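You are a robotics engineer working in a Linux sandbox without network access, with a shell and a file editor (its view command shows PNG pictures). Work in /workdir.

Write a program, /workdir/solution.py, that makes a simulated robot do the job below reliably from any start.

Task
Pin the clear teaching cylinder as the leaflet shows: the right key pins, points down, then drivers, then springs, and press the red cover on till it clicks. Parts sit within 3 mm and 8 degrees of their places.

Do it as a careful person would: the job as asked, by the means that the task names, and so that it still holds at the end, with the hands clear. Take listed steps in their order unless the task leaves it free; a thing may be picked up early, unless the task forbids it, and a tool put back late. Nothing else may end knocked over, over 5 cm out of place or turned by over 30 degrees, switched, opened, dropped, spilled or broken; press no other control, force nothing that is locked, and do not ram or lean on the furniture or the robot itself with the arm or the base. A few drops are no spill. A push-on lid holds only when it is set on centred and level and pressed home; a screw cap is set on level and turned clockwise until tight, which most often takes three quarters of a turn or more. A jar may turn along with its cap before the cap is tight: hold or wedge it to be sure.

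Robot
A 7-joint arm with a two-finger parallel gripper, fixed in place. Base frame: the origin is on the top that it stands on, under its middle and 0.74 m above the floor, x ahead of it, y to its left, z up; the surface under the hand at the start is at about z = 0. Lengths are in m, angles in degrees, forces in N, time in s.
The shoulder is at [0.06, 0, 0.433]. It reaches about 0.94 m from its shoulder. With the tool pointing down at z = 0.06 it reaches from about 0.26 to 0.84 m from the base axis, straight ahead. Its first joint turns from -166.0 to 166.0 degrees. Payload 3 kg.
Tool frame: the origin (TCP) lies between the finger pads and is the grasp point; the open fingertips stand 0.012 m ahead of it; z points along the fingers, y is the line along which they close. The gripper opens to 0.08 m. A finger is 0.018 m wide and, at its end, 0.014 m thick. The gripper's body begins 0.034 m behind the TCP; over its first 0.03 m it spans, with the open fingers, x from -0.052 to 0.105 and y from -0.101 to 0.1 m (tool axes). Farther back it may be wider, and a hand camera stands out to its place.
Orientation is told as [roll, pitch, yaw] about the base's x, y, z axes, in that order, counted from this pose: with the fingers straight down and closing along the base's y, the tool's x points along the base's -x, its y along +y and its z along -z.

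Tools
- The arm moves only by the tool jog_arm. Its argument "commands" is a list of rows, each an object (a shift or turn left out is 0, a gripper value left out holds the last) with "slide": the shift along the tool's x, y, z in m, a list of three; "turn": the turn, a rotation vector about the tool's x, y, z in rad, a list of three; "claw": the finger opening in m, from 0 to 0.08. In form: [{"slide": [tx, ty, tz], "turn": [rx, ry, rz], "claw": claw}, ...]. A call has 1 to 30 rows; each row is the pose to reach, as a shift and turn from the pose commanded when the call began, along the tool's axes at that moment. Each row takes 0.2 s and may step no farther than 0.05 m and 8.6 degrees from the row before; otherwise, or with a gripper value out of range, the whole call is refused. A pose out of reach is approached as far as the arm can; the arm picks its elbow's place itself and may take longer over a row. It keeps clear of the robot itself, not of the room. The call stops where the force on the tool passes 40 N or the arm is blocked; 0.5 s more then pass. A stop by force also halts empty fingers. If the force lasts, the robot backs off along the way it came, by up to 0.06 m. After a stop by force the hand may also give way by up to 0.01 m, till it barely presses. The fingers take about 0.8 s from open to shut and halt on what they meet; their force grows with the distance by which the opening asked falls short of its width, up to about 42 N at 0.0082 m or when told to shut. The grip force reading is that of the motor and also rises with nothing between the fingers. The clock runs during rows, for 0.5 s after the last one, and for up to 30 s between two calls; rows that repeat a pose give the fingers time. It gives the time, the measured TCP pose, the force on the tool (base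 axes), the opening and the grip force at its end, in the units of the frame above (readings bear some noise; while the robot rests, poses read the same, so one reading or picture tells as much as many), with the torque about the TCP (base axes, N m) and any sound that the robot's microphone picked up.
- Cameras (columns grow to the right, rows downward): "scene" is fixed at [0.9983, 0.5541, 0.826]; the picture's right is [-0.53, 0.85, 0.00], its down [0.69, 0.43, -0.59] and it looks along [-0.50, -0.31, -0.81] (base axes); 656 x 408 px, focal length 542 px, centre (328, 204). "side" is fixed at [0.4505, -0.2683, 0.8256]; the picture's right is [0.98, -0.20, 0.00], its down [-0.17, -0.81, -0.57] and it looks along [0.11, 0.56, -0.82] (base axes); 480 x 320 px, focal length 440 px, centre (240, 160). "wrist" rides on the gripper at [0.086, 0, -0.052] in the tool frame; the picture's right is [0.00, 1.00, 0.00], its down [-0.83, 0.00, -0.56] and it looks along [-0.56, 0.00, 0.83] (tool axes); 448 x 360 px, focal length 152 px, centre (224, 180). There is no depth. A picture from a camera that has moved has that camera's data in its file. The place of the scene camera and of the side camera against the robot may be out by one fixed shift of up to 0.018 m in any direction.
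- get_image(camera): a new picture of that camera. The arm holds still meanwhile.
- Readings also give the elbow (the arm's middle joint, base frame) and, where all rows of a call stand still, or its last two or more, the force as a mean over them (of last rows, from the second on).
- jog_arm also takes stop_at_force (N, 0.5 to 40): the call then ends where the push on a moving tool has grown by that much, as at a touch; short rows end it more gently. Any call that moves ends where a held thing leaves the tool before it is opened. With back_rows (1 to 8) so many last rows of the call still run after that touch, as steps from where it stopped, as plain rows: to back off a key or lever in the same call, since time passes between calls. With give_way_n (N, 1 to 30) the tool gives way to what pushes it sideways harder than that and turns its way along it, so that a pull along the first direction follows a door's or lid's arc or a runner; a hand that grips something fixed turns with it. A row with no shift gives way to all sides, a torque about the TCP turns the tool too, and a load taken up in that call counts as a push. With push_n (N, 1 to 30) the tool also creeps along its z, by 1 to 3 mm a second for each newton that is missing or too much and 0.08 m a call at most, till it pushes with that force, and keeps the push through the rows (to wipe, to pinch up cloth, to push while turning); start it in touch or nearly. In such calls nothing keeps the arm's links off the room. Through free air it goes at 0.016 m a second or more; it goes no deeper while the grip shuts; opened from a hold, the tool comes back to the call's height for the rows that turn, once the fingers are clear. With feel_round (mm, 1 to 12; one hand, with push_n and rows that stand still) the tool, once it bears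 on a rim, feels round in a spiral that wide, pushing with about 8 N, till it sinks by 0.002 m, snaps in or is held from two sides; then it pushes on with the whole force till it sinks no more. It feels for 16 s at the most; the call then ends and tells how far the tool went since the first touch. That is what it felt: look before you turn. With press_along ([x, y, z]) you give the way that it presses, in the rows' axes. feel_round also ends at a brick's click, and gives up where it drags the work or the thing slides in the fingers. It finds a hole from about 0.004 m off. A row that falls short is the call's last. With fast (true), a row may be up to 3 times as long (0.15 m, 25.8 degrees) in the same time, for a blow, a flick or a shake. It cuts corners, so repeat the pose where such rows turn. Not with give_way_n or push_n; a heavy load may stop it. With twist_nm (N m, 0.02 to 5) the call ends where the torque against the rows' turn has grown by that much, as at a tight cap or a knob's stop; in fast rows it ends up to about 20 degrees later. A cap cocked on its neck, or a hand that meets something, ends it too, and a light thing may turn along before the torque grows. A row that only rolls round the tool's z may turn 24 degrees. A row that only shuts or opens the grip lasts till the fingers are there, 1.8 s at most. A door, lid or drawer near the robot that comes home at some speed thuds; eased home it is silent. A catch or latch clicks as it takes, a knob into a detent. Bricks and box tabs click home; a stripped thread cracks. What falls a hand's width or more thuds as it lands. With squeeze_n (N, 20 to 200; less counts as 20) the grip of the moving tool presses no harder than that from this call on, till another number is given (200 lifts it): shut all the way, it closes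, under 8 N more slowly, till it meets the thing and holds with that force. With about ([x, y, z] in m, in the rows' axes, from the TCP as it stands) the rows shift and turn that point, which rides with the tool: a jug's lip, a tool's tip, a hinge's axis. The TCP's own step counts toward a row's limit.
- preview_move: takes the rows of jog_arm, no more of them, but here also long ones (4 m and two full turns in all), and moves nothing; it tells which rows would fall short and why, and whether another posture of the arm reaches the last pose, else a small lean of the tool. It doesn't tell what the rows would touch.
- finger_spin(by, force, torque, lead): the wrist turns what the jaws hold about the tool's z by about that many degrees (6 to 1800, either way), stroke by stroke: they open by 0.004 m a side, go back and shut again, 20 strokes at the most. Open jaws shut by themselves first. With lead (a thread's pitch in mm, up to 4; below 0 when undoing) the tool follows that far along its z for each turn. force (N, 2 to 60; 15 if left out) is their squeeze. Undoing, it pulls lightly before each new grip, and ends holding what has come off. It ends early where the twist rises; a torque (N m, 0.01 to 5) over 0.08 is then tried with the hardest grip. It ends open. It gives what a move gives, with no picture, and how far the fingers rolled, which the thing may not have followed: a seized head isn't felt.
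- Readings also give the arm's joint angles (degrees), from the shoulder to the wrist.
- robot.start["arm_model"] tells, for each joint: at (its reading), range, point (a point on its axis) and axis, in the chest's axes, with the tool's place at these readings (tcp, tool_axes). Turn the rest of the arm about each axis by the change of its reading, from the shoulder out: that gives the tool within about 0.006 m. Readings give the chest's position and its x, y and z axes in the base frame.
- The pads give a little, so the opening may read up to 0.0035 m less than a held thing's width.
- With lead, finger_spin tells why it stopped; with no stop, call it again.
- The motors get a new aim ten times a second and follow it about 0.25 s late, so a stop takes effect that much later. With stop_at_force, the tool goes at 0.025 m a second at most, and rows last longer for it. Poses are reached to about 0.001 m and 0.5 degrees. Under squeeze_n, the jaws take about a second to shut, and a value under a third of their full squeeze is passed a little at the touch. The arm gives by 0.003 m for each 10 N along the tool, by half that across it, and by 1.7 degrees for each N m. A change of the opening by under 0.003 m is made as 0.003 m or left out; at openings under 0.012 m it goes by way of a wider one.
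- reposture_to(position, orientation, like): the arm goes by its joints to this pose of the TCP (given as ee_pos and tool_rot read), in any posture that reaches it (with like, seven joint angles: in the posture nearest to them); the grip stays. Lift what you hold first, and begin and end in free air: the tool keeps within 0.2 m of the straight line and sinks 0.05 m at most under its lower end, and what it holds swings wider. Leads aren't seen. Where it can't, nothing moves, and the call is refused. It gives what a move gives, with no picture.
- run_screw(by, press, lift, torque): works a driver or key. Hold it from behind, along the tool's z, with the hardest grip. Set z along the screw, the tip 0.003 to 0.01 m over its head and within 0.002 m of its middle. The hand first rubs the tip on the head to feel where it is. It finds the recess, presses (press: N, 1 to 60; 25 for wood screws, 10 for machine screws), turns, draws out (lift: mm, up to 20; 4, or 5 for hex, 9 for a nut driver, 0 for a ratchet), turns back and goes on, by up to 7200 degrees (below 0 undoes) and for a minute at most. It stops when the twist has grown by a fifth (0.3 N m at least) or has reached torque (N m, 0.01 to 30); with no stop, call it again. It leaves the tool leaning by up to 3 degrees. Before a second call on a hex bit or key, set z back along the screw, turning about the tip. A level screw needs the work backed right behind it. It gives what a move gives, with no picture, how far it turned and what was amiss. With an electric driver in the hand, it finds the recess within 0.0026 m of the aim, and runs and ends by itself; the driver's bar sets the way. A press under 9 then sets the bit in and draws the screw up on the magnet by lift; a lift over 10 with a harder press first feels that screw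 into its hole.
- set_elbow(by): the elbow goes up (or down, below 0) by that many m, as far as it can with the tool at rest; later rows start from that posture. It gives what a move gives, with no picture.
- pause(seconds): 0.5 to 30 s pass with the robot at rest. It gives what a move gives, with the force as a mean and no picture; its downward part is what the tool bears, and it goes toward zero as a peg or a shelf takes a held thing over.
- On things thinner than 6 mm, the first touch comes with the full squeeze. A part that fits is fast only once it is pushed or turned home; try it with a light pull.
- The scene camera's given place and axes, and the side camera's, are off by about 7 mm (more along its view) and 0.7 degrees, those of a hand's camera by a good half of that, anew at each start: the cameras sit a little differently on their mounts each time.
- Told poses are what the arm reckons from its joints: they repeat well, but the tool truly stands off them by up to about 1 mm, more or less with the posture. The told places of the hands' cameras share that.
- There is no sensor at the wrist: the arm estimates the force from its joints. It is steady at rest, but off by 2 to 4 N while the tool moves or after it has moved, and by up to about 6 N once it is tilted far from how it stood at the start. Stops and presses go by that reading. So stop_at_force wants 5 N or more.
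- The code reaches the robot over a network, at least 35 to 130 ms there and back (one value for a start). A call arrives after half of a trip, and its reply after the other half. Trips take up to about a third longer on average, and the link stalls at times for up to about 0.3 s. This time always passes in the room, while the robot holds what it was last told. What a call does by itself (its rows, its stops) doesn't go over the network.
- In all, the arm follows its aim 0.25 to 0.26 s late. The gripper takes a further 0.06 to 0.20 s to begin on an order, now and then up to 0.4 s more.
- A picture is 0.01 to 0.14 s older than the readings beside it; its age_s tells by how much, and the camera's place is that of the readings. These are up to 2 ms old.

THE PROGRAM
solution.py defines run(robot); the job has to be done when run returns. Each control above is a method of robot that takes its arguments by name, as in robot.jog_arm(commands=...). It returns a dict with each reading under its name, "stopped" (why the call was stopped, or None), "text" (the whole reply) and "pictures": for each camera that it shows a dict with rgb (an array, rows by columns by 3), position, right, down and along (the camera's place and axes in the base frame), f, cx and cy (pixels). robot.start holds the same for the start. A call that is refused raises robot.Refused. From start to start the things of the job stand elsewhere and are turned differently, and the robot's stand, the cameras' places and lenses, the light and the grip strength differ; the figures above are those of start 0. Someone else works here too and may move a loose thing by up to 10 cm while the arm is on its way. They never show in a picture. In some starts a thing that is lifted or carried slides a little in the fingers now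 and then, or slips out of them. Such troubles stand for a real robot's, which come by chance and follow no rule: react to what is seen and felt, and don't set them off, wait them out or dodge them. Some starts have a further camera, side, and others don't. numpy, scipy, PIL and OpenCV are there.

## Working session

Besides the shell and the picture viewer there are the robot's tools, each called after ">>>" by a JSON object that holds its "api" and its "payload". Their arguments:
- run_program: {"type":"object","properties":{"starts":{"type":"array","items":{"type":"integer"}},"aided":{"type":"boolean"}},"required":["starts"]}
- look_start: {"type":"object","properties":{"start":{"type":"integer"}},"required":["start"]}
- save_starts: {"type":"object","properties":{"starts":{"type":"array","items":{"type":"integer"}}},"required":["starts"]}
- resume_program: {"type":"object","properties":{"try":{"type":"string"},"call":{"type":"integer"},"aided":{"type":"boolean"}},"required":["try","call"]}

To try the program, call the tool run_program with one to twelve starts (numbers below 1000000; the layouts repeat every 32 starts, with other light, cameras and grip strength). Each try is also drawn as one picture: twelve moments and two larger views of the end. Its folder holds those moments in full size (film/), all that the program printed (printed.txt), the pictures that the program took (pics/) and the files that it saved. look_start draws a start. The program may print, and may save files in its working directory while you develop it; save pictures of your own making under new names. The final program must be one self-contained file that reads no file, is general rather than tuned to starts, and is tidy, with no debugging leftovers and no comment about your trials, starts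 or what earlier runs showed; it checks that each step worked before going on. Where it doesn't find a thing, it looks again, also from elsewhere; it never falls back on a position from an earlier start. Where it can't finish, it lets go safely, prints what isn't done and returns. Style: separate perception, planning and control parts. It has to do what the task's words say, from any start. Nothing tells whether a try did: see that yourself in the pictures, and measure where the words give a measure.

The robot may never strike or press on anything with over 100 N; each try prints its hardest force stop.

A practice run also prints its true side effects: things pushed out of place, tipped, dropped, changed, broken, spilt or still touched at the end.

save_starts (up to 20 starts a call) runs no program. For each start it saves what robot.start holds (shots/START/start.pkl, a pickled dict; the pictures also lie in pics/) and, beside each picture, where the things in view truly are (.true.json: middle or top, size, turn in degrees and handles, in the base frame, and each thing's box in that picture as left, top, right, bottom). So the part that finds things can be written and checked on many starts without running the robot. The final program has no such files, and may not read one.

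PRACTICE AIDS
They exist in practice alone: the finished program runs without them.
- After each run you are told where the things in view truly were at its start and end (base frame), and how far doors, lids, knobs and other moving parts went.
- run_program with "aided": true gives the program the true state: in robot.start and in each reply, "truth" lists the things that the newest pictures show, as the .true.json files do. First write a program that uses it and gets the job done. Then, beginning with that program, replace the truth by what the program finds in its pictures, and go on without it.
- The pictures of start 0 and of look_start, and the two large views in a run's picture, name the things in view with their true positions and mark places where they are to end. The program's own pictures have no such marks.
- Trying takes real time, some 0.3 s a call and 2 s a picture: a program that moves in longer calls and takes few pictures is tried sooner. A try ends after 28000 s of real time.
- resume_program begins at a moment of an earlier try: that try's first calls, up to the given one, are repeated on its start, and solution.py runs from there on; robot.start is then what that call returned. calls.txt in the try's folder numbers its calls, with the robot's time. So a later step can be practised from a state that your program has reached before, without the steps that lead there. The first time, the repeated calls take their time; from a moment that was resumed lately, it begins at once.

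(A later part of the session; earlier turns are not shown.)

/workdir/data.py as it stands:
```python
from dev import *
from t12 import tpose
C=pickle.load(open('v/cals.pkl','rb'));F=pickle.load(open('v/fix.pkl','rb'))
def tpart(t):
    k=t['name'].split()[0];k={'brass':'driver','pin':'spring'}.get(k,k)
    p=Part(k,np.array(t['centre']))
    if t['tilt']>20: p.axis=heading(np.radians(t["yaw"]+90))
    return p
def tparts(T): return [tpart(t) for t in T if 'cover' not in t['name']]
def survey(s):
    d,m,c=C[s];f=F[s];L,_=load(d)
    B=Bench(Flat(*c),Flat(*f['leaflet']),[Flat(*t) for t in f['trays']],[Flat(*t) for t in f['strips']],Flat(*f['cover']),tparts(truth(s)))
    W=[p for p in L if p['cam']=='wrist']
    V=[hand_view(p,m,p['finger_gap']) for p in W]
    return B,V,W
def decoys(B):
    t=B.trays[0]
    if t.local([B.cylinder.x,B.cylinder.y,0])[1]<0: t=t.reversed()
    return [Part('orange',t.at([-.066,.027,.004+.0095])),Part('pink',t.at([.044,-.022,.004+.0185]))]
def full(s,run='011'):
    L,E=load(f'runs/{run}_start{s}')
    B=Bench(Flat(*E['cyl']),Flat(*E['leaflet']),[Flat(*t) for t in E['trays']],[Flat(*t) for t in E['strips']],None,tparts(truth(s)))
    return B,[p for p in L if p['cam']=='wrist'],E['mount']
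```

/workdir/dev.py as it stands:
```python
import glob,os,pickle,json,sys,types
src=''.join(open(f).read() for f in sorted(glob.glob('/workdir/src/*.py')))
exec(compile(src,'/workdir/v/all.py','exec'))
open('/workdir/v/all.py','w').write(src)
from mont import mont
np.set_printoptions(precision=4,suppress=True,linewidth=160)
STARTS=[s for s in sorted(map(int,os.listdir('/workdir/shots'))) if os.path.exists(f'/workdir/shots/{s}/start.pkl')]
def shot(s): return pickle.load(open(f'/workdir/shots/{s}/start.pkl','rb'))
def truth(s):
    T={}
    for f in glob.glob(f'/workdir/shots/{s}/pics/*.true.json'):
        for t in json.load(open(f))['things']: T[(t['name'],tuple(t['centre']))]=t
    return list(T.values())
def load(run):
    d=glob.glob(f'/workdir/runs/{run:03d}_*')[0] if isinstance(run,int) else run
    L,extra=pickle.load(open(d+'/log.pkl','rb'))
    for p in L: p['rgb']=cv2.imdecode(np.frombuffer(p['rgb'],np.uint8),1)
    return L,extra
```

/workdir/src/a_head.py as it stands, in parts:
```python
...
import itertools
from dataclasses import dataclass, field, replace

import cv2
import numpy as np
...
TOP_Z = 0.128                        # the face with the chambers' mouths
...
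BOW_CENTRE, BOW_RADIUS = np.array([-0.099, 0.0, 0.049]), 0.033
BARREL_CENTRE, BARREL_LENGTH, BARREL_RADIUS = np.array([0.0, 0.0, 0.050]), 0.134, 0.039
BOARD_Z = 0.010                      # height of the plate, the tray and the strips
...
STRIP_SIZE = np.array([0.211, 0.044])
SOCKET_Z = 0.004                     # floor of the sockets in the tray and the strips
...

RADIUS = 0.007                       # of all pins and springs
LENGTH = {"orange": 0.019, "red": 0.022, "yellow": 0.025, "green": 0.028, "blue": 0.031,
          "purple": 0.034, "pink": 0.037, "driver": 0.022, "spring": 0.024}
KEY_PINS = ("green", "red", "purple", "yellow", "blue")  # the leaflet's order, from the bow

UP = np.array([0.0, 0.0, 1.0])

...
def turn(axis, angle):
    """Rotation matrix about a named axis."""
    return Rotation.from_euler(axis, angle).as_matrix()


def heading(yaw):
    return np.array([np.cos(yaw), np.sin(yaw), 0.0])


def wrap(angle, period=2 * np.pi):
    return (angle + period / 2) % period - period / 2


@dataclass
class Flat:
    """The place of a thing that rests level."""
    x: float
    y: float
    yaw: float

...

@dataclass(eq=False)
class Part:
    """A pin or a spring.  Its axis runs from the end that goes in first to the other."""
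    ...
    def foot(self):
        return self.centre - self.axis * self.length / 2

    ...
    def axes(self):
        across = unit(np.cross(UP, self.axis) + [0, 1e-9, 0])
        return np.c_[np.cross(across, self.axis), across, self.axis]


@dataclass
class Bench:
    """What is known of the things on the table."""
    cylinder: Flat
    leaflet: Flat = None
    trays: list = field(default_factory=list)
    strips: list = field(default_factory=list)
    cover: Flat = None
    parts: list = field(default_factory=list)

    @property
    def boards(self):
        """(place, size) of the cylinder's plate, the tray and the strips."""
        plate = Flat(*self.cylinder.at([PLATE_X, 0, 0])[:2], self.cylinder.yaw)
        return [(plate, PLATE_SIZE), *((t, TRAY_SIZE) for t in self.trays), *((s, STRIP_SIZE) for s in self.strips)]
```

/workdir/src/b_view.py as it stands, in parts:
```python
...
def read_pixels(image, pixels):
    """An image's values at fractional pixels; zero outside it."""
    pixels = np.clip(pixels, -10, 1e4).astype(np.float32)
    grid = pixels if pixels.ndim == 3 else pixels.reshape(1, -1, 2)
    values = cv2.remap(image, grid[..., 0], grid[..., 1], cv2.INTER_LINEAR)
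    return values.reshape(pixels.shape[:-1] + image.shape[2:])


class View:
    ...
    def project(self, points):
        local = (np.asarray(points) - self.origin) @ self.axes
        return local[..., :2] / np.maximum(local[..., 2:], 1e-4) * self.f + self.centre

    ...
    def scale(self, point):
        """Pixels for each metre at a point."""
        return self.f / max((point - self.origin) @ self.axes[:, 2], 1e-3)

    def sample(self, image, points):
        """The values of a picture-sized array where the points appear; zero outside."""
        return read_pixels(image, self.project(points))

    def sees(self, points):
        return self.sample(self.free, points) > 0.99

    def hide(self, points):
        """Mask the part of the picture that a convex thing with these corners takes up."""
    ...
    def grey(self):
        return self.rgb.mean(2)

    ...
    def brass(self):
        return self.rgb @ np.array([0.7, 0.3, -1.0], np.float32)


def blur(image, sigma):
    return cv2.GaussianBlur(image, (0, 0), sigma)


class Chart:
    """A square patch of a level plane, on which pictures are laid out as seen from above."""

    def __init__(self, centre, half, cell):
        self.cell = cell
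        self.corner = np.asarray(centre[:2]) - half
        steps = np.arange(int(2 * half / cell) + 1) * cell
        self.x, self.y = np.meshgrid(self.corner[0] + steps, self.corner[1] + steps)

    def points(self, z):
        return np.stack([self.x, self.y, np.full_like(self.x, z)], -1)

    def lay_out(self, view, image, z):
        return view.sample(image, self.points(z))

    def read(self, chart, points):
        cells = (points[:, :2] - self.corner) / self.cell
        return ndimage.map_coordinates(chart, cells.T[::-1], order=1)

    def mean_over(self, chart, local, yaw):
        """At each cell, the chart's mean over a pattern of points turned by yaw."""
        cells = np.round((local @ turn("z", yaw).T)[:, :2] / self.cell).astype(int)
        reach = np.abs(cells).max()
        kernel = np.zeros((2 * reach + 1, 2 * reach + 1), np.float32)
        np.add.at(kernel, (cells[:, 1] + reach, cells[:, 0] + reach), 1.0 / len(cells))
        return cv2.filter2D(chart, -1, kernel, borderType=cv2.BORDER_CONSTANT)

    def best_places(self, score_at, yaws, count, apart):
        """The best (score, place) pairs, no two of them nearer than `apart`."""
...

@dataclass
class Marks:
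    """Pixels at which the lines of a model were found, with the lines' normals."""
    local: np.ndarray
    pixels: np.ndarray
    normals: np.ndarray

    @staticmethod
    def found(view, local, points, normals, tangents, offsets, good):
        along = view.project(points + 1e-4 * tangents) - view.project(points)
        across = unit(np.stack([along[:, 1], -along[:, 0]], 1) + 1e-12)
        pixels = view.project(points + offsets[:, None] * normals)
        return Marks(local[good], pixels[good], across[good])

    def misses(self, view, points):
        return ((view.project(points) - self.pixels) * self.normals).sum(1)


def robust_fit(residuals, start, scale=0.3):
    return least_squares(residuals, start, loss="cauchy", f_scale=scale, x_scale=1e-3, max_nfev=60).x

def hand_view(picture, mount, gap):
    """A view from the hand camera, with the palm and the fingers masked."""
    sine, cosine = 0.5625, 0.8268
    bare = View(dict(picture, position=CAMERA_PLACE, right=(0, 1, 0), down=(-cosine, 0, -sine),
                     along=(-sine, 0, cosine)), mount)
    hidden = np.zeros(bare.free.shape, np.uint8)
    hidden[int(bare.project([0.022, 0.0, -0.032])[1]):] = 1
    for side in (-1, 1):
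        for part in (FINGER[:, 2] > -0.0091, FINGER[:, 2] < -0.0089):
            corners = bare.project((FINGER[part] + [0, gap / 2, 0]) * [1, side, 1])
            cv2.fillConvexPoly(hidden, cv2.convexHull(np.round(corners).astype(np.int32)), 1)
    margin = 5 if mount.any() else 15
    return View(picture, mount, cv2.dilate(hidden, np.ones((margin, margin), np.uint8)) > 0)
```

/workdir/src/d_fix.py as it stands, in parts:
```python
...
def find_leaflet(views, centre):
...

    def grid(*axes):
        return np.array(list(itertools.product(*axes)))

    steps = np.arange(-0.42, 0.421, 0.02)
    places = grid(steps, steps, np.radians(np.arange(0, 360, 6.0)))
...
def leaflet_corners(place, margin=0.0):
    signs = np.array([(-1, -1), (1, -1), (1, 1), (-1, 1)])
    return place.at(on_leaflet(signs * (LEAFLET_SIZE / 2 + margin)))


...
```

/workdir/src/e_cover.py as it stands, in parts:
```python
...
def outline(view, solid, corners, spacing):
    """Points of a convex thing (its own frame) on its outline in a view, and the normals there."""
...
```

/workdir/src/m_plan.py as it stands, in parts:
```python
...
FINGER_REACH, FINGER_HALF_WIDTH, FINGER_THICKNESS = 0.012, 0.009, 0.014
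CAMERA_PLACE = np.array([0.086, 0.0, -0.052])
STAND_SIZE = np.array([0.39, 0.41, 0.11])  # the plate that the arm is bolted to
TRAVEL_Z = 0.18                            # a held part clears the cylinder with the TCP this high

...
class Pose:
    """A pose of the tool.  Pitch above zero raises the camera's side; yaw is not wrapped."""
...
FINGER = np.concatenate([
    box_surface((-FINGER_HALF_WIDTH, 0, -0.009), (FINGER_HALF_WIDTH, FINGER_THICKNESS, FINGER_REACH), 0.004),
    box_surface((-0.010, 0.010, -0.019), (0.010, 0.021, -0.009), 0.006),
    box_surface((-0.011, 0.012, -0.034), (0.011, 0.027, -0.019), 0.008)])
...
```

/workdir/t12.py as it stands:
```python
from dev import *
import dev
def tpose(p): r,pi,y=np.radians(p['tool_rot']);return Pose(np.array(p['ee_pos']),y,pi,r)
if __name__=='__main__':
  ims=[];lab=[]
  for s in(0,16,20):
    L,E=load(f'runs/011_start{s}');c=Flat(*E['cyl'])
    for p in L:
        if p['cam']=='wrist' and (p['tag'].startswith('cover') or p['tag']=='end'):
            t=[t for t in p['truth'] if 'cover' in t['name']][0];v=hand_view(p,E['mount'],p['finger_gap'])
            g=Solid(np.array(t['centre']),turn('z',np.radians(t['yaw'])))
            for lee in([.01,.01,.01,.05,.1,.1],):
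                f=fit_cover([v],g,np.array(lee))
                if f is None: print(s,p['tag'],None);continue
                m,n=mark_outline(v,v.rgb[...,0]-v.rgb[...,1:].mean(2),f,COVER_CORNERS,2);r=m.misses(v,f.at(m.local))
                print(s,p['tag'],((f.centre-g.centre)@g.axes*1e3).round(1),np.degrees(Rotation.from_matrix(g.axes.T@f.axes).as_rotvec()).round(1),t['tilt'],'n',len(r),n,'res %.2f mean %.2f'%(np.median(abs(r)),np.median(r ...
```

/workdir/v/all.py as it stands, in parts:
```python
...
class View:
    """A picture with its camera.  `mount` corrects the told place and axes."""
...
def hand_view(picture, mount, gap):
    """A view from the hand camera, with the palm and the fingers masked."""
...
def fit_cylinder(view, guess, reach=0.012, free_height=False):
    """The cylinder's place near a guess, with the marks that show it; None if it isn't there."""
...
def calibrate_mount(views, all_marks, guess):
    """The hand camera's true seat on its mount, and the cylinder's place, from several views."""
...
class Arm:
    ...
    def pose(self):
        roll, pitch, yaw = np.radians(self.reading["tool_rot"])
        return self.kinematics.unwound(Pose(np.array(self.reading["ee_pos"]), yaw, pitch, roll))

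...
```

View /workdir/v/a.png

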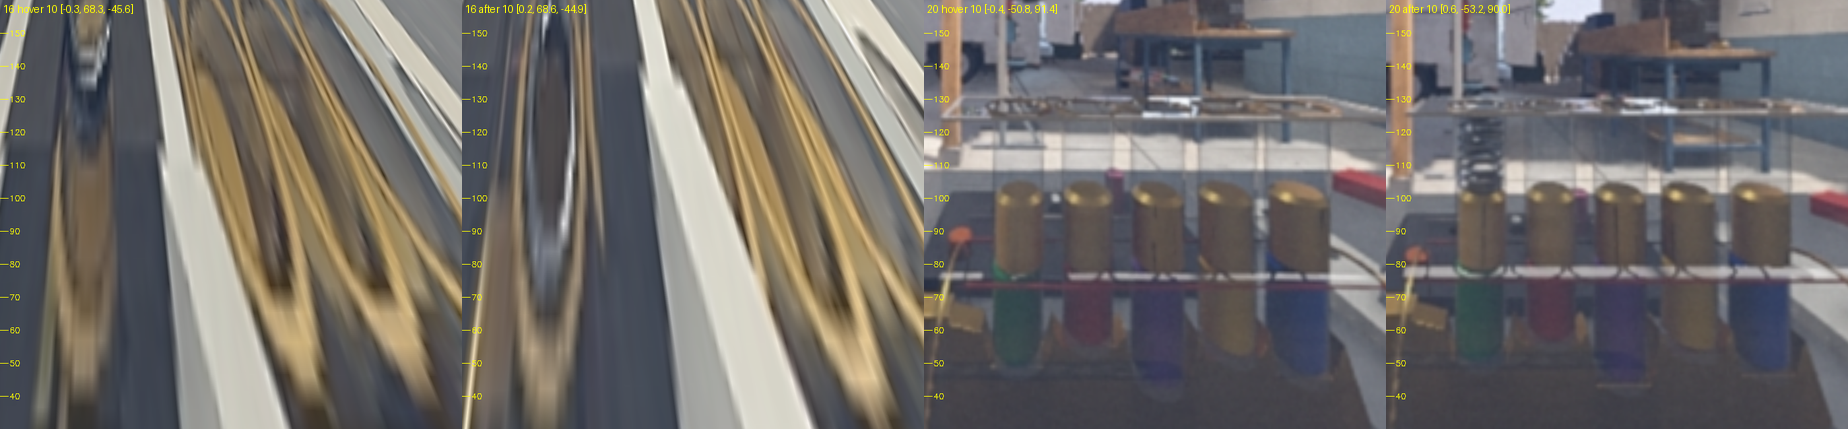

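```bash
cd /workdir && python3 - <<'E'
import re
s=open('src/a_head.py').read()
s=s.replace("from dataclasses import dataclass, field, replace\n","from dataclasses import dataclass, field, replace\nfrom functools import cached_property\n")
s=s.replace('''RADIUS = 0.007                       # of all pins and springs
''','''RADIUS = 0.007                       # of all pins and springs
POINT_LENGTH, POINT_RADIUS = 0.004, 0.003
''')
s=s.replace('''UP = np.array''','''HUE = {"red": -3, "orange": 22, "driver": 40, "yellow": 50, "green": 146,  # degrees
       "blue": -141, "purple": -86, "pink": -25}

UP = np.array''',1)
s=s.replace('''        return np.c_[np.cross(across, self.axis), across, self.axis]
''','''        return np.c_[np.cross(across, self.axis), across, self.axis]

    @property
    def solid(self):
        return Solid(self.centre, self.axes)

    def corners(self, sunk=0.0):
        """Points in its own frame that span the part, but for what is sunk in a socket."""
        half = self.length / 2
        rings = [(RADIUS - 0.0008, half), (RADIUS, half - 0.0008)]
        if sunk or self.kind in ("driver", "spring"):
            rings += [(RADIUS, max(sunk, 0.0008) - half), (RADIUS - 0.0008, sunk - half)]
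        else:
            rings += [(RADIUS, POINT_LENGTH - half), (POINT_RADIUS, -half)]
        return np.concatenate([radius * CIRCLE + z * UP for radius, z in rings])

    def moved(self, shift):
        return replace(self, centre=self.centre + shift)
''')
s=s.replace('''def wrap(angle, period=2 * np.pi):
    return (angle + period / 2) % period - period / 2
''','''def wrap(angle, period=2 * np.pi):
    return (angle + period / 2) % period - period / 2


def grid(*axes):
    return np.array(list(itertools.product(*axes)), float)


CIRCLE = np.array([heading(angle) for angle in np.radians(np.arange(0, 360, 15))])
''')
solid='''@dataclass
class Solid:
    """The place of a thing that may lean: its middle and its axes."""
    centre: np.ndarray
    axes: np.ndarray

    def at(self, local):
        return np.asarray(local) @ self.axes.T + self.centre

    def changed(self, change):
        """Shifted along and turned about its own axes."""
        return Solid(self.at(change[:3]), self.axes @ Rotation.from_rotvec(change[3:6]).as_matrix())

    @property
    def flat(self):
        return Flat(*self.centre[:2], np.arctan2(self.axes[1, 0], self.axes[0, 0]))


'''
s=s.replace('@dataclass(eq=False)\nclass Part',solid+'@dataclass(eq=False)\nclass Part')
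s=s.replace('''(s, STRIP_SIZE) for s in self.strips)]
''','''(s, STRIP_SIZE) for s in self.strips)]

    def resting(self, part):
        """The part at the height that it has on the table, on a board or in a socket."""
        floor = 0.0
        for index, (place, size) in enumerate(self.boards):
            if (np.abs(place.local(part.centre)[:2]) < size / 2).all():
                floor = SOCKET_Z if part.stands and index else BOARD_Z
        height = floor + (part.length / 2 if part.stands else RADIUS)
        return part.moved((height - part.centre[2]) * UP)
''')
open('src/a_head.py','w').write(s)
e=open('src/e_cover.py').read().replace(solid,'')
open('src/e_cover.py','w').write(e)
d=open('src/d_fix.py').read().replace('''    def grid(*axes):
        return np.array(list(itertools.product(*axes)))

''','')
open('src/d_fix.py','w').write(d)
b=open('src/b_view.py').read()
b=b.replace('''        return self.rgb @ np.array([0.7, 0.3, -1.0], np.float32)
''','''        return self.rgb @ np.array([0.7, 0.3, -1.0], np.float32)

    @cached_property
    def tint(self):
        """Colour as a plane vector: its direction is the hue, its length the saturation."""
        rgb = self.rgb / np.median((self.rgb / (self.grey[..., None] + 1))[self.free > 0], 0)
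        return rgb @ np.float32([[1, 0], [-0.5, 0.866], [-0.5, -0.866]]) / (rgb.max(2, keepdims=True) + 30)

    @cached_property
    def wire(self):
        """High where thin dark and bright lines lie close together, as in a spring."""
        tone, disc = np.log(self.grey + 10), cv2.getStructuringElement(cv2.MORPH_ELLIPSE, (5, 5))
        lines = cv2.morphologyEx(tone, cv2.MORPH_CLOSE, disc) - cv2.morphologyEx(tone, cv2.MORPH_OPEN, disc)
        grain = np.median(lines[self.free > 0])
        return np.tanh(np.maximum(blur(lines, 0.6) - grain, 0) / (0.06 + 2.5 * grain))

    def evidence(self, kind):
        """From 0 to 1, how much each pixel looks like a part of that kind."""
        if kind == "spring":
            return self.wire
        along, across = np.moveaxis(self.tint @ turn("z", np.radians(HUE[kind]))[:2, :2], 2, 0)
        return np.tanh(np.maximum(along - 0.7 * np.abs(across), 0) / 0.3).astype(np.float32)
''')
open('src/b_view.py','w').write(b)
E
cat > src/f_parts.py <<'E'
# ---- Pins and springs -----------------------------------------------------------

def hide_fixtures(view, bench):
    """Mask the cylinder, the leaflet and the cover, through and past which no part is seen."""
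    cylinder = bench.cylinder
    view.hide(cylinder.at(grid((-0.063, 0.063), (-0.014, 0.014), (0.05, TOP_Z + 0.001))))
    for centre, disc, offset in (
            (BARREL_CENTRE, CIRCLE[::3, ::-1] * (BARREL_RADIUS + 0.003), [BARREL_LENGTH / 2, 0, 0]),
            (BOW_CENTRE, CIRCLE[::3, [0, 2, 1]] * (BOW_RADIUS + 0.004), [0, 0.005, 0])):
        view.hide(cylinder.at(centre + np.r_[disc + offset, disc - offset]))
    if bench.leaflet:
        view.hide(leaflet_corners(bench.leaflet, 0.01))
    return view


def weighted_quantile(values, weights, share):
    order = np.argsort(values, 0)
    sums = np.cumsum(np.take_along_axis(weights, order, 0), 0)
    index = np.take_along_axis(order, (sums < share * sums[-1]).sum(0)[None], 0)
    return np.take_along_axis(values, index, 0)[0] * (sums[-1] > 0)


def search_spots(views, images, chart, floor, count):
    """Places at which the images show a patch of a part's size from most sides."""
    points = chart.points(0.012)
    weights = np.array([view.sees(points) / ((points - view.origin) ** 2).sum(2) ** 2 for view in views])
    agreed = weighted_quantile(np.array([v.sample(i, points) for v, i in zip(views, images)]), weights, 0.35)
    score = (chart.mean_over(agreed, np.r_[0.002 * CIRCLE, 0.0045 * CIRCLE], 0.0)
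             - chart.mean_over(agreed, 0.016 * CIRCLE, 0.0))
    spots = chart.best_places(lambda yaw: score, [0.0], count, 0.014)
    return [place.at([0, 0, 0.012]) for score, place in spots if score > floor]


def nearest_views(views, point, count):
    seeing = [view for view in views if view.sees(point + 0.005 * np.r_[CIRCLE[::6], [UP]]).all()]
    return sorted(seeing, key=lambda view: np.linalg.norm(view.origin - point))[:count]


def hue_of(views, points):
    """The hue in degrees and the saturation at some points, leaving glare out."""
    tints = np.concatenate([view.sample(view.tint, points) for view in views])
    weights = np.concatenate([view.sees(points) * np.where(view.sample(view.rgb, points)[:, 0] < 240, 1.0, 0.02)
                              for view in views]) * (tints ** 2).sum(1)
    x, y = (weighted_quantile(column, weights, 0.5) for column in tints.T)
    return np.degrees(np.arctan2(y, x)), np.hypot(x, y)


def matches(view, image, part, shifts):
    """For each shift of a part, by how much an image is higher inside its outline than round it."""
    sunk = BOARD_Z - SOCKET_Z if part.stands and abs(part.foot[2] - SOCKET_Z) < 0.002 else 0.0
    local, normals = outline(view, part.solid, part.corners(sunk), 2.5)
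    pixels = view.project(part.solid.at(local) + shifts[:, None])
    band = max(1.0, 0.0013 * view.scale(part.centre))
    depths = np.array([-2.6, -1.4, -0.6, 0.6, 1.4, 2.6])[:, None, None, None] * band
    values = read_pixels(image, pixels + depths * normals)
    seen = read_pixels(view.free, pixels + 0.6 * band * normals) > 0.99
    return ((values[:3].mean(0) - values[3:].mean(0)) * seen).sum(1) / np.maximum(seen.sum(1), len(local) / 2)


class PartFitter:
    """Fits a part of one kind to some views."""

    def __init__(self, views, kind):
        self.views, self.images = views, [view.evidence(kind) for view in views]

    def best_shift(self, part, shifts):
        weights = np.array([view.scale(part.centre) for view in self.views])
        scores = [matches(view, image, part, shifts) for view, image in zip(self.views, self.images)]
        scores = weights @ scores / weights.sum()
        return float(scores.max()), part.moved(shifts[scores.argmax()])

    def slide(self, parts, reach, step):
        """The best (score, part) among the given parts, each shifted on its level."""
        steps = np.arange(-reach, reach + step / 2, step)
        return max((self.best_shift(part, grid(steps, steps, [0.0])) for part in parts), key=lambda fit: fit[0])

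    def refine(self, part, reach):
        """The best (score, part) near a part that is known to stand, or to lie."""
        for step, swing in ((0.001, 8.0), (0.0004, 3.0), (0.00015, 1.5)):
            swings = [0.0] if part.stands else np.radians([-swing, 0.0, swing])
            score, part = self.slide([replace(part, axis=turn("z", a) @ part.axis) for a in swings], reach, step)
            reach = 1.5 * step
        return score, part

    def settle(self, kind, spot, bench, reach=0.008):
        """The best (score, part) near a spot, standing or lying any way round."""
        fits = []
        for axes in ([UP], CIRCLE[:12] if kind in ("driver", "spring") else CIRCLE):
            _, part = self.slide([bench.resting(Part(kind, spot, axis)) for axis in axes], reach, 0.002)
            fits.append(self.refine(bench.resting(part), 0.002))
        return max(fits, key=lambda fit: fit[0])
E
sed -i 's/    grid = pixels if pixels.ndim == 3 else pixels.reshape(1, -1, 2)/    rows = pixels.reshape(-1, *pixels.shape[-2:])/; s/values = cv2.remap(image, grid\[..., 0\], grid\[..., 1\], cv2.INTER_LINEAR)/values = cv2.remap(image, rows[..., 0], rows[..., 1], cv2.INTER_LINEAR)/; s/pixels = np.clip(pixels, -10, 1e4).astype(np.float32)/pixels = np.atleast_2d(np.clip(pixels, -10, 1e4)).astype(np.float32)/' src/b_view.py
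cat > t27.py <<'E'
from data import *
import time
for s in (map(int,sys.argv[1:]) if sys.argv[1:] else C):
    B,V,W=survey(s);T=B.parts+decoys(B);t0=time.time()
    V=[hide_fixtures(v,B) for v in V]
    ch=Chart([B.cylinder.x,B.cylinder.y],.42,.002);o=[];found=[]
    for name,ims,floor in(('c',[np.linalg.norm(v.tint,axis=2) for v in V],.06),('s',[v.wire for v in V],.12)):
        for spot in search_spots(V,ims,ch,floor,30):
            vs=nearest_views(V,spot,6)
            if not vs: continue
            if name=='c':
                h,sat=hue_of(vs,spot+grid([0],[0],[0,.003,.006]));kind=min(HUE,key=lambda k:abs(wrap(HUE[k]-h,360)))
            else: kind='spring'
            sc,p=PartFitter(vs,kind).settle(kind,spot,B)
            h,sat=hue_of(vs,p.centre+np.array([-.003,0,.003,.006,.009])[:,None]*p.axis)
            q=min(T,key=lambda q:np.linalg.norm(q.centre-p.centre));d=np.linalg.norm(q.centre-p.centre)
            found.append((name,sc,p,q if d<.012 else None,d,h,sat,len(vs)))
    print(s,'%.1fs'%(time.time()-t0))
    for name in 'cs':
        print('  ',' '.join('%s%s/%s:%.2f,%.1f,%d,%.2f'%(p.kind[:3],'' if p.stands else '_',q.kind[:3]+('' if q.stands else '_') if q else 'X',sc,min(d*1e3,99),h,sat) if name=='c' else '%s%s:%.2f,%.1f,%.2f'%('' if p.stands else '_',q.kind[:1]+('' if q.stands else '_') if q else 'X',sc,min(d*1e3,99),sat) for n,sc,p,q,d,h,sat,k in sorted(found,key=lambda f:-f[1]) if n==name and sc>.12)[:520])
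E
python3 t27.py 10 16 20 21
```

```text
10 5.4s
   blu/blu:0.68,2.0,-140,0.47 red/red:0.55,2.0,-4,0.55 ora/ora:0.55,0.2,20,0.50 pur/pur:0.53,2.2,-97,0.31 yel/yel:0.48,2.1,49,0.55 dri/dri:0.43,1.8,40,0.38 gre/gre:0.42,2.5,145,0.47 dri/dri:0.42,2.0,39,0.34 dri/dri:0.36,1.2,41,0.34 red/X:0.35,43.5,-2,0.44 red/X:0.35,43.6,-2,0.44 dri/dri:0.35,2.1,37,0.34 dri/dri:0.33,2.0,38,0.34 red_/X:0.31,50.4,-1,0.46 red/X:0.31,83.5,-2,0.47 red_/X:0.30,60.5,-1,0.49 red_/X:0.29,90.7,-2,0.46 red_/X:0.27,71.3,-5,0.40 red_/X:0.25,69.6,-6,0.40 red_/X:0.23,62.9,-6,0.44 red_/X:0.22,98.0,-1
   _s_:0.72,2.5,0.11 s:0.69,3.0,0.09 s:0.66,1.8,0.13 s:0.62,2.6,0.10 s:0.62,1.7,0.09 d:0.51,2.1,0.35 _X:0.49,57.6,0.04 d:0.47,2.3,0.34 _X:0.42,46.0,0.17 _X:0.42,46.0,0.17 _X:0.41,58.4,0.04 _X:0.39,59.7,0.18 _X:0.39,59.7,0.18 d:0.39,2.1,0.38 X:0.39,60.5,0.03 _X:0.38,62.3,0.13 X:0.38,57.3,0.05 _X:0.36,53.2,0.01 _X:0.36,99.0,0.02 X:0.34,58.8,0.07 _X:0.33,99.0,0.21 _X:0.32,49.4,0.41 _r:0.31,3.3,0.50 _o:0.29,5.1,0.44 _y:0.28,2.7,0.40 _X:0.28,67.5,0.12 _g:0.27,1.9,0.42 X:0.26,99.0,0.19 _X:0.18,21.2,0.26 X:0.18,99.0,0.22
16 5.2s
   blu/blu:0.70,1.5,-141,0.51 ora/ora:0.57,0.4,19,0.54 pur/pur:0.57,0.8,-96,0.34 red/red:0.55,1.3,-4,0.53 dri/dri:0.45,2.0,40,0.38 gre/gre:0.44,0.3,145,0.49 dri/dri:0.44,1.6,39,0.38 dri/dri:0.44,1.2,38,0.35 dri/dri:0.42,2.2,38,0.35 dri/dri:0.37,1.5,39,0.34 dri/yel:0.35,2.5,46,0.38 red/X:0.32,99.0,-2,0.44 red/X:0.32,99.0,-2,0.45 red_/X:0.31,99.0,-1,0.48 red_/X:0.31,99.0,-1,0.48 red_/X:0.30,99.0,-2,0.51 red_/X:0.30,99.0,-2,0.51 red_/X:0.28,99.0,-6,0.42 red_/X:0.28,99.0,-11,0.39 red_/X:0.26,99.0,-2,0.50 red_/X:0.22,99.0,
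   s:0.69,1.5,0.11 _s_:0.61,1.5,0.07 s:0.55,2.9,0.09 s:0.53,1.5,0.11 s:0.53,2.0,0.07 d:0.48,2.1,0.38 d:0.47,1.9,0.39 _X:0.44,45.3,0.21 d:0.43,2.0,0.35 d:0.43,1.8,0.34 _X:0.41,99.0,0.37 _o:0.40,4.9,0.43 _X:0.39,51.5,0.22 _g:0.38,4.7,0.41 _X:0.38,49.2,0.03 _X:0.37,53.1,0.03 X:0.37,49.6,0.02 _X:0.37,99.0,0.37 _X:0.37,99.0,0.37 _X:0.37,44.1,0.07 _r:0.36,3.4,0.47 X:0.36,46.7,0.05 _X:0.35,94.6,0.36 d:0.35,2.4,0.35 _X:0.35,99.0,0.36 _X:0.34,47.7,0.10 X:0.33,40.7,0.06 _y:0.33,5.2,0.35 _X:0.31,47.0,0.08 X:0.23,14.8,0.20
20 4.2s
   blu/blu:0.64,1.7,-140,0.48 ora/ora:0.52,1.3,22,0.50 red/red:0.50,2.1,-3,0.57 gre/gre:0.48,0.8,147,0.45 yel/yel:0.47,1.9,46,0.47 pur/pur:0.42,2.0,-95,0.32 dri/dri:0.41,2.5,39,0.36 dri/dri:0.37,2.0,38,0.34 dri/dri:0.35,1.6,34,0.33 dri/dri:0.35,2.4,39,0.33 dri/dri:0.34,1.4,37,0.32 red/X:0.32,86.4,-2,0.47 red/X:0.32,86.3,-2,0.47 red_/X:0.30,86.1,-2,0.47 red_/X:0.29,99.0,-1,0.50 red/X:0.29,87.2,-1,0.48 red_/X:0.24,74.9,-3,0.41 red/X:0.23,70.3,-2,0.46 red_/X:0.23,99.0,-1,0.50 red_/X:0.19,99.0,-2,0.51 red_/X:0.19,99.0,-3,
   _s_:0.64,1.3,0.09 s:0.62,1.4,0.11 _X:0.57,56.3,0.04 d:0.53,1.7,0.34 s:0.49,0.3,0.20 s:0.49,1.4,0.16 d:0.44,2.1,0.33 d:0.44,2.0,0.36 _X:0.43,56.4,0.11 s:0.42,1.9,0.11 d:0.41,1.5,0.33 _X:0.41,58.5,0.05 X:0.40,56.9,0.06 _X:0.38,59.0,0.13 _X:0.34,57.9,0.12 _X:0.34,38.5,0.06 X:0.33,57.1,0.04 _r:0.32,4.8,0.57 _X:0.32,61.3,0.10 _o:0.31,5.2,0.48 X:0.30,20.0,0.23 _r:0.27,5.7,0.52 _g:0.27,3.9,0.46 X:0.24,16.2,0.36 _o:0.24,6.3,0.47 X:0.21,41.2,0.08 _X:0.21,99.0,0.16 X:0.20,53.8,0.09 X:0.17,99.0,0.12 _X:0.12,99.0,0.07
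21 5.1s
   gre/gre:0.54,1.4,145,0.48 red/red:0.50,2.3,-3,0.55 ora/ora:0.50,0.3,19,0.45 yel/yel:0.48,2.7,46,0.45 blu/blu:0.45,1.5,-140,0.48 dri/dri:0.41,0.8,38,0.35 dri/dri:0.39,0.9,41,0.38 dri/dri:0.37,1.3,35,0.34 dri/dri:0.35,0.9,34,0.34 dri/dri:0.35,0.8,39,0.37 red_/X:0.34,99.0,-4,0.46 red_/X:0.34,99.0,-3,0.49 red_/X:0.32,99.0,-3,0.49 red_/X:0.31,97.5,-2,0.45 red/X:0.29,99.0,-4,0.47 red_/X:0.29,99.0,-2,0.46 red_/X:0.28,86.5,-7,0.41 red_/X:0.23,99.0,-3,0.50 red_/X:0.22,99.0,-2,0.50 red_/X:0.22,99.0,-2,0.49 red_/X:0.22,99.0,-
   s:0.59,1.1,0.14 s:0.57,0.7,0.08 s:0.55,1.1,0.13 s:0.52,1.7,0.13 d:0.45,1.7,0.35 s:0.45,1.1,0.16 d:0.44,1.3,0.38 _X:0.43,91.3,0.04 _X:0.42,99.0,0.02 X:0.41,81.7,0.06 X:0.39,84.7,0.07 X:0.39,86.8,0.06 _X:0.38,43.7,0.14 _X:0.38,86.6,0.02 _X:0.38,86.3,0.11 _y:0.33,6.4,0.41 _r:0.33,5.9,0.48 d:0.33,1.8,0.33 d:0.33,1.7,0.34 _X:0.33,65.7,0.10 _o:0.32,4.8,0.43 d:0.31,1.2,0.37 X:0.31,18.3,0.34 X:0.29,20.0,0.25 _b:0.25,6.8,0.37 X:0.25,41.1,0.08 X:0.24,30.0,0.07 X:0.22,40.6,0.08 _X:0.21,98.1,0.08 _X:0.16,25.7,0.08
```

```bash
cd /workdir && cat > t28.py <<'E'
from data import *
for s in(0,16,20,21):
    B,W,m=full(s)
    A=[];b=[];R=[]
    for p in W:
        t=tpose(p);v=View(p);A.append(np.c_[np.eye(3),t.axes]);b.append(v.origin-t.p);R.append(Rotation.from_matrix(t.axes.T@v.axes).as_euler('zyx',degrees=True))
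    x,*_=np.linalg.lstsq(np.concatenate(A),np.concatenate(b),rcond=None);r=(np.concatenate(A)@x-np.concatenate(b)).reshape(-1,3)
    print(s,'base off',(x[:3]*1e3).round(2),'mount',(x[3:]*1e3).round(2),'res',(r.std(0)*1e3).round(2),'rot',np.mean(R,0).round(2),np.std(R,0).round(2),'cal',(m[:3]*1e3).round(1))
    # in-hand
    A=[];b=[]
    for p in W:
        if p['tag'][:5]=='hover':
            t=tpose(p);q=[q for q in p['truth'] if q['centre'][2]>.135]
            if q: A.append(t.axes[:,1]);b.append(t.local(q[0]['centre'])[1])
    print('   truth - ee across',np.round(np.array(A)[0],2),np.round(np.array(b)*np.sign(np.array(A)@A[0])*1e3,1),'side',np.sign(np.array(A)@A[0]).astype(int))
    E=[]
    for i,p in enumerate(W):
        if p['tag'][:3]=='pre':
            t=tpose(p);q=min(tparts(p['truth']),key=lambda q:np.linalg.norm(q.centre-t.p))
            if not q.stands or np.linalg.norm((q.centre-t.p)[:2])>.01: continue
            vs=[hand_view(w,m,w['finger_gap']) for w in W[i-1:i+1]]
            e=[PartFitter(u,q.kind).refine(q,.005) for u in(vs[:1],vs[1:])]
            E.append(np.r_[[(f[1].centre-q.centre)[:2] for f in e]].ravel().tolist()+[*(-(e[1][1].centre-q.centre)@t.axes)[:2],*(-(e[0][1].centre-q.centre)@t.axes)[:2],e[0][0]/1e3,e[1][0]/1e3])
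    E=np.array(E)*1e3
    print('   above xy, pre xy, pre tool, above tool, scores: mean',E.mean(0).round(1),'sd',E.std(0).round(1));print('   pre tool x',E[:,4].round(1),'\n   above tool x',E[:,6].round(1),'\n   sc',E[:,9].round(2))
E
python3 t28.py
```

```text
0 base off [0.64 0.83 0.45] mount [ 86.37  -0.02 -52.  ] res [0.17 0.16 0.16] rot [ 89.99 -34.14  -0.05] [0.04 0.05 0.08] cal [-3.8  2.3  1.9]
   truth - ee across [-0.7  -0.71  0.  ] [-0.1 -0.2 -0.6  0.4 -0.1 -0.8 -0.7 -0.1 -0.1 -0.  -0.7 -0.6 -0.3 -0.4  0. ] side [1 1 1 1 1 1 1 1 1 1 1 1 1 1 1]
   above xy, pre xy, pre tool, above tool, scores: mean [0.4 0.6 0.1 0.6 0.6 0.  0.6 0.2 0.6 0.5] sd [0.6 0.5 0.4 0.5 0.4 0.6 0.4 0.7 0.1 0.2]
   pre tool x [ 0.6  1.3  1.3  0.7  0.1  0.7  0.7  0.8  0.   1.   0.8  0.6 -0.1 -0.   0. ] 
   above tool x [0.3 0.3 0.5 0.5 0.1 0.7 0.6 0.8 0.3 0.4 0.7 1.7 0.9 0.4 1.4] 
   sc [0.34 0.37 0.57 0.34 0.72 0.45 0.47 0.41 0.4  0.36 0.81 0.65 0.71 0.67 0.84]
16 base off [-0.96  0.76  0.51] mount [ 86.37   0.01 -51.98] res [0.15 0.18 0.19] rot [ 89.94 -34.23  -0.09] [0.06 0.07 0.08] cal [ 3.1 -2.8 -5. ]
   truth - ee across [-0.71 -0.7   0.  ] [-0.3 -0.5 -0.4  0.  -0.2 -0.1  0.2 -0.4 -0.5 -0.5 -0.4 -0.1 -0.1 -0.5 -0.4] side [ 1  1  1  1  1  1  1  1  1  1 -1  1  1  1  1]
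   above xy, pre xy, pre tool, above tool, scores: mean [-1.5  0.1 -1.3  0.6  0.2 -1.  -0.4 -1.1  0.5  0.5] sd [0.4 0.5 0.5 0.5 1.2 0.5 1.1 0.4 0.1 0.2]
   pre tool x [ 1.7  2.  -0.2  2.4 -0.1  0.3 -0.  -0.2 -0.4  1.7 -1.1 -1.2 -0.8 -0.6] 
   above tool x [ 0.4  1.4 -0.9  1.1  0.1 -0.2 -0.9 -1.2 -0.4  1.5 -1.5 -1.  -1.8 -1.7] 
   sc [0.33 0.34 0.57 0.29 0.64 0.41 0.42 0.51 0.52 0.51 0.8  0.74 0.71 0.78]
20 base off [ 1.22 -0.57  0.48] mount [ 86.39   0.01 -52.07] res [0.17 0.17 0.17] rot [ 89.95 -34.2   -0.05] [0.04 0.03 0.04] cal [ 1.1  2.2 -3.5]
   truth - ee across [1. 0. 0.] [-0.6  0.3  0.1  0.3 -0.1 -0.3 -0.1 -0.6 -0.1  0.2  0.1 -0.2 -0.3 -0.1  0.4] side [ 1 -1 -1 -1 -1 -1 -1 -1 -1 -1 -1 -1 -1 -1 -1]
   above xy, pre xy, pre tool, above tool, scores: mean [ 1.2  0.1  1.5 -0.8  0.6  0.7  0.5  0.3  0.5  0.5] sd [1.1 1.3 0.5 0.4 1.  1.2 0.8 1.8 0.1 0.2]
   pre tool x [ 1.7  2.1  0.1  2.   0.2  1.7  0.8  0.8 -1.  -0.6 -0.  -0.8  0.2  1. ] 
   above tool x [ 1.2  0.2 -0.5  1.1  0.6  0.7  0.6  0.5 -0.9 -1.3 -0.2  1.3  1.4  1.7] 
   sc [0.3  0.37 0.39 0.29 0.67 0.41 0.33 0.38 0.46 0.19 0.71 0.71 0.63 0.71]
21 base off [ 1.3  -0.42  0.51] mount [ 86.36   0.03 -51.98] res [0.17 0.16 0.19] rot [ 90.05 -34.2   -0.07] [0.04 0.08 0.1 ] cal [ 0.9  2.1 -0.4]
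   truth - ee across [0.71 0.71 0.  ] [ 0.6 -0.1  0.6 -0.3  0.1 -0.1 -0.3  0.7 -0.   0.3  0.3  0.1  0.3  0.4  0.4] side [ 1 -1 -1 -1 -1 -1 -1 -1 -1 -1 -1 -1 -1 -1 -1]
   above xy, pre xy, pre tool, above tool, scores: mean [ 0.7 -1.1  1.2 -0.6 -0.   0.9 -0.6  0.5  0.5  0.5] sd [0.4 0.7 0.4 0.6 0.9 0.8 0.9 0.9 0.2 0.1]
   pre tool x [ 1.9  0.2  1.7 -0.4 -0.   0.2  0.1  0.4 -0.8 -0.5 -0.8 -0.9  0.9 -0.9 -1.5] 
   above tool x [ 1.5 -1.  -0.5 -1.3 -0.1 -0.5  0.1  0.2 -0.6 -1.1 -1.3 -0.1 -1.3 -0.2 -2.4] 
   sc [0.43 0.43 0.37 0.39 0.41 0.49 0.48 0.45 0.39 0.48 0.8  0.75 0.55 0.71 0.68]
```

```bash
cd /workdir && python3 - <<'E'
b=open('src/b_view.py').read()
i=b.index('def hand_view')
b=b[:i]+'''def hand_view(picture, pose, mount, gap):
    """A view from the hand camera, placed by the tool's pose, with the palm and the fingers masked."""
    def seated(origin, axes):
        return dict(picture, position=origin, right=axes[:, 0], down=axes[:, 1], along=axes[:, 2])

    bare = View(seated(CAMERA_PLACE, CAMERA_AXES), mount)
    hidden = np.zeros(bare.free.shape, np.uint8)
    hidden[int(bare.project([0.022, 0.0, -0.032])[1]):] = 1
    for side in (-1, 1):
        for part in (FINGER[:, 2] > -0.0091, FINGER[:, 2] < -0.0089):
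            corners = bare.project((FINGER[part] + [0, gap / 2, 0]) * [1, side, 1])
            cv2.fillConvexPoly(hidden, cv2.convexHull(np.round(corners).astype(np.int32)), 1)
    margin = 5 if mount.any() else 15
    return View(seated(pose.at(CAMERA_PLACE), pose.axes @ CAMERA_AXES), mount,
                cv2.dilate(hidden, np.ones((margin, margin), np.uint8)) > 0)


'''
open('src/b_view.py','w').write(b)
m=open('src/m_plan.py').read()
m=m.replace("CAMERA_PLACE = np.array([0.086, 0.0, -0.052])\n","CAMERA_PLACE = np.array([0.086, 0.0, -0.052])\nCAMERA_AXES = turn(\"zy\", np.radians([90, -34.2]))\n")
open('src/m_plan.py','w').write(m)
d=open('data.py').read().replace("hand_view(p,m,p['finger_gap'])","hv(p,m)").replace("from t12 import tpose\n","def tpose(p): r,pi,y=np.radians(p['tool_rot']);return Pose(np.array(p['ee_pos']),y,pi,r)\ndef hv(p,m): return hand_view(p,tpose(p),m,p['finger_gap'])\n")
d=d.replace("    return B,[p for p in L if p['cam']=='wrist'],E['mount']","    m,c=C2[s,run];B.cylinder=Flat(*c)\n    return B,[p for p in L if p['cam']=='wrist'],m")
d=d.replace("def tpart(t)","C2=pickle.load(open('v/cals2.pkl','rb')) if os.path.exists('v/cals2.pkl') else {}\ndef tpart(t)")
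open('data.py','w').write(d)
E
cat > t29.py <<'E'
from data import *
def cal(pics,c,mk):
    m=np.zeros(6)
    for it in range(3):
        V=[mk(p,m) for p in pics[:(10 if it else 4)]]
        F=[fit_cylinder(v,c,0.004 if it else 0.016,it==0) for v in V]
        m,c,res=calibrate_mount([v for v,f in zip(V,F) if f],[f[1] for f in F if f],c)
    return m,c,res,sum(f is not None for f in F)
def hv2(p,m):
    t=tpose(p);v=View(p);R=v.axes@CAMERA_AXES.T
    return hand_view(p,types.SimpleNamespace(axes=R,at=lambda x:t.p+R@x),m,p['finger_gap'])
N={};C2={}
for s,(d,m0,c) in C.items():
    W=[p for p in load(d)[0] if p['cam']=='wrist'][1:]
    m,c1,res,n=cal(W,Flat(*c),hv);r2=cal(W,Flat(*c),hv2)
    N[s]=(d,m,(c1.x,c1.y,c1.yaw));print(s,(m*1e3).round(1),'%.3f %.3f'%(res,r2[2]),n,((r2[0]-m)*1e3).round(1))
for s in(0,16,20,21):
    L,E=load(f'runs/011_start{s}');W=[p for p in L if p['tag']=='cal']
    m,c1,res,n=cal(W,Flat(*E['cyl']),hv);C2[s,'011']=m,(c1.x,c1.y,c1.yaw);print(s,(m*1e3).round(1),res,n)
pickle.dump(N,open('v/cals.pkl','wb'));pickle.dump(C2,open('v/cals2.pkl','wb'))
E
cp v/cals.pkl v/cals_old.pkl; python3 t29.py
```

```text
1 [ 3.6  2.7 -4.  -0.9 -1.9 -3.1] 0.112 0.110 7 [ 0.1  0.3 -0.1  2.  -0.6  0.2]
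10 [-0.2 -0.8 -2.  -1.8 -2.4  1.6] 0.107 0.110 7 [ 0.1  0.1  0.   1.  -1.1 -2.4]
13 [ 0.9 -4.3  6.1 -2.8  0.1  7.4] 0.111 0.107 7 [ 0.1  0.2 -0.2  1.6 -0.5  0.1]
14 [-3.1 -3.6  4.4  1.8 -3.8 -1.9] 0.115 0.118 7 [-0.1  0.3 -0.   2.   0.3 -1.4]
15 [ 2.7  0.2  3.3 -5.8 -0.7  7.6] 0.137 0.130 6 [ 0.2 -0.1  0.  -0.6 -1.3  1.3]
16 [  2.9  -2.8  -5.5 -12.7   6.2  -4.8] 0.110 0.109 7 [ 0.1 -0.1 -0.1 -0.8 -0.7  1.1]
17 [ 1.4  0.5  1.6 -3.3 -4.9  6.5] 0.157 0.153 7 [ 0.1  0.3  0.1  1.8 -1.1  0.3]
20 [ 1.4  2.1 -3.9 -4.1 -3.8  1.4] 0.124 0.102 6 [-0.3  0.2 -0.2  1.7  1.6 -0.1]
21 [ 0.6  2.4 -1.2  1.7  0.1 -6.4] 0.117 0.120 6 [-0.1 -0.1  0.  -0.9  0.4 -0.4]
38 [-1.2 -0.7 -0.6  3.6  1.4 -1.4] 0.113 0.117 7 [ 0.1  0.3 -0.1  2.1 -0.9  1.6]
4 [-0.9 -2.6 -6.3  2.8 10.2 -8.1] 0.117 0.113 7 [ 0.2  0.  -0.1  0.3 -1.4  0.3]
8 [ 0.6 -3.2  2.1  2.1 -4.1  1.5] 0.113 0.108 7 [-0.   0.3 -0.   1.9  0.1  0. ]
0 [-3.4  2.4  1.4  1.4 -4.8 -0.1] 0.10981852650655316 7
16 [  3.2  -2.5  -5.4 -10.5   4.   -5.8] 0.10716395595733127 6
20 [ 0.8  2.4 -4.4 -1.9  0.4  0.9] 0.12972059102372038 7
21 [ 0.5  2.1 -1.  -0.5  1.1 -2.4] 0.13940808404307514 7
```

```bash
cd /workdir && cat > t28.py <<'E'
from data import *
import collections
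cases=[]
for s in(0,16,20,21):
    B,W,m=full(s)
    for i,p in enumerate(W):
        if p['tag'][:3]=='pre':
            t=tpose(p);q=min(tparts(p['truth']),key=lambda q:np.linalg.norm(q.centre-t.p))
            if not q.stands or np.linalg.norm((q.centre-t.p)[:2])>.01: continue
            cases.append((s,t,B.resting(q),[hv(w,m) for w in W[i-1:i+1]]))
def test(name):
    E=collections.defaultdict(list)
    for s,t,q,vs in cases:
        e=[PartFitter(u,q.kind).refine(q,.005) for u in(vs[:1],vs[1:],vs)]
        g=q.kind if q.kind in('driver','spring') else 'key'
        E[g+('S' if q.foot[2]>.002 else 'T')].append(np.r_[[(-(f[1].centre-q.centre)@t.axes)[:2]*1e3 for f in e]].ravel().tolist()+[e[0][0],e[1][0]])
    print(name)
    for g,e in sorted(E.items()):
        e=np.array(e);print('  ',g,len(e),'mean',e.mean(0).round(1),'sd',e.std(0)[:6].round(1),'minsc',e[:,6:].min(0).round(2))
if __name__=='__main__':
  test('base')
  old=View.evidence
  def lin(self,kind):
    if kind=='spring': return self.wire
    t=self.tint*(self.rgb.max(2,keepdims=True)+30)/200
    along, across = np.moveaxis(t @ turn("z", np.radians(HUE[kind]))[:2, :2], 2, 0)
    return np.maximum(along - 0.7 * np.abs(across), 0).astype(np.float32)
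  View.evidence=lin;test('lin')
  def lin2(self,kind):
    if kind=='spring': return self.wire
    t=self.tint
    along, across = np.moveaxis(t @ turn("z", np.radians(HUE[kind]))[:2, :2], 2, 0)
    return ((along - 0.5 * np.abs(across))/.4).astype(np.float32)
  View.evidence=lin2;test('unclipped')
E
python3 t28.py
```

```text
base
   driverS 17 mean [-0.  -0.   0.4 -0.   0.  -0.   0.5  0.4] sd [0.4 0.4 0.5 0.5 0.4 0.4] minsc [0.37 0.19]
   driverT 3 mean [ 0.2 -0.4  0.4 -0.1  0.3 -0.2  0.7  0.5] sd [0.1 0.2 0.2 0.2 0.  0.3] minsc [0.69 0.39]
   keyS 13 mean [-0.1 -0.2  1.1 -0.2  0.3 -0.2  0.6  0.4] sd [0.5 0.4 0.5 0.4 0.4 0.3] minsc [0.52 0.29]
   keyT 7 mean [-0.1  0.1  0.5  0.   0.1  0.   0.7  0.6] sd [0.5 0.4 0.3 0.5 0.4 0.4] minsc [0.54 0.39]
   springS 7 mean [-0.1  0.2 -0.3  0.4 -0.4  0.2  0.5  0.7] sd [1.1 1.  0.5 0.4 0.6 0.3] minsc [0.18 0.71]
   springT 11 mean [-0.  -0.7  0.  -0.   0.1 -0.   0.4  0.7] sd [0.9 1.8 0.6 0.5 0.7 0.4] minsc [0.24 0.56]
lin
   driverS 17 mean [ 0.   0.1  0.8 -0.   0.1  0.   0.2  0.2] sd [0.4 0.4 1.7 0.5 0.4 0.4] minsc [0.11 0.04]
   driverT 3 mean [ 0.3 -0.4 -0.1 -0.   0.2 -0.3  0.4  0.1] sd [0.1 0.2 0.2 0.3 0.1 0.2] minsc [0.34 0.11]
   keyS 13 mean [-0.  -0.2  0.6 -0.2  0.  -0.2  0.5  0.1] sd [0.4 0.3 0.5 0.4 0.4 0.3] minsc [0.35 0.06]
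   keyT 7 mean [ 0.   0.1  0.3 -0.   0.   0.1  0.4  0.2] sd [0.5 0.4 0.3 0.5 0.5 0.4] minsc [0.22 0.09]
   springS 7 mean [-0.1  0.2 -0.3  0.4 -0.4  0.2  0.5  0.7] sd [1.1 1.  0.5 0.4 0.6 0.3] minsc [0.18 0.71]
   springT 11 mean [-0.  -0.7  0.  -0.   0.1 -0.   0.4  0.7] sd [0.9 1.8 0.6 0.5 0.7 0.4] minsc [0.24 0.56]
unclipped
   driverS 17 mean [-0.  -0.1  0.3 -0.   0.  -0.   0.5  0.4] sd [0.4 0.4 0.4 0.5 0.4 0.4] minsc [0.36 0.19]
   driverT 3 mean [ 0.3 -0.4  0.6 -0.1  0.3 -0.2  0.8  0.6] sd [0.  0.3 0.2 0.2 0.1 0.2] minsc [0.77 0.47]
   keyS 13 mean [-0.  -0.2  1.2 -0.2  0.3 -0.2  0.9  0.6] sd [0.4 0.3 0.6 0.4 0.5 0.3] minsc [0.63 0.37]
   keyT 7 mean [-0.   0.1  0.2 -0.   0.   0.   0.9  0.7] sd [0.4 0.3 0.2 0.5 0.4 0.4] minsc [0.64 0.4 ]
   springS 7 mean [-0.1  0.2 -0.3  0.4 -0.4  0.2  0.5  0.7] sd [1.1 1.  0.5 0.4 0.6 0.3] minsc [0.18 0.71]
   springT 11 mean [-0.  -0.7  0.  -0.   0.1 -0.   0.4  0.7] sd [0.9 1.8 0.6 0.5 0.7 0.4] minsc [0.24 0.56]
```

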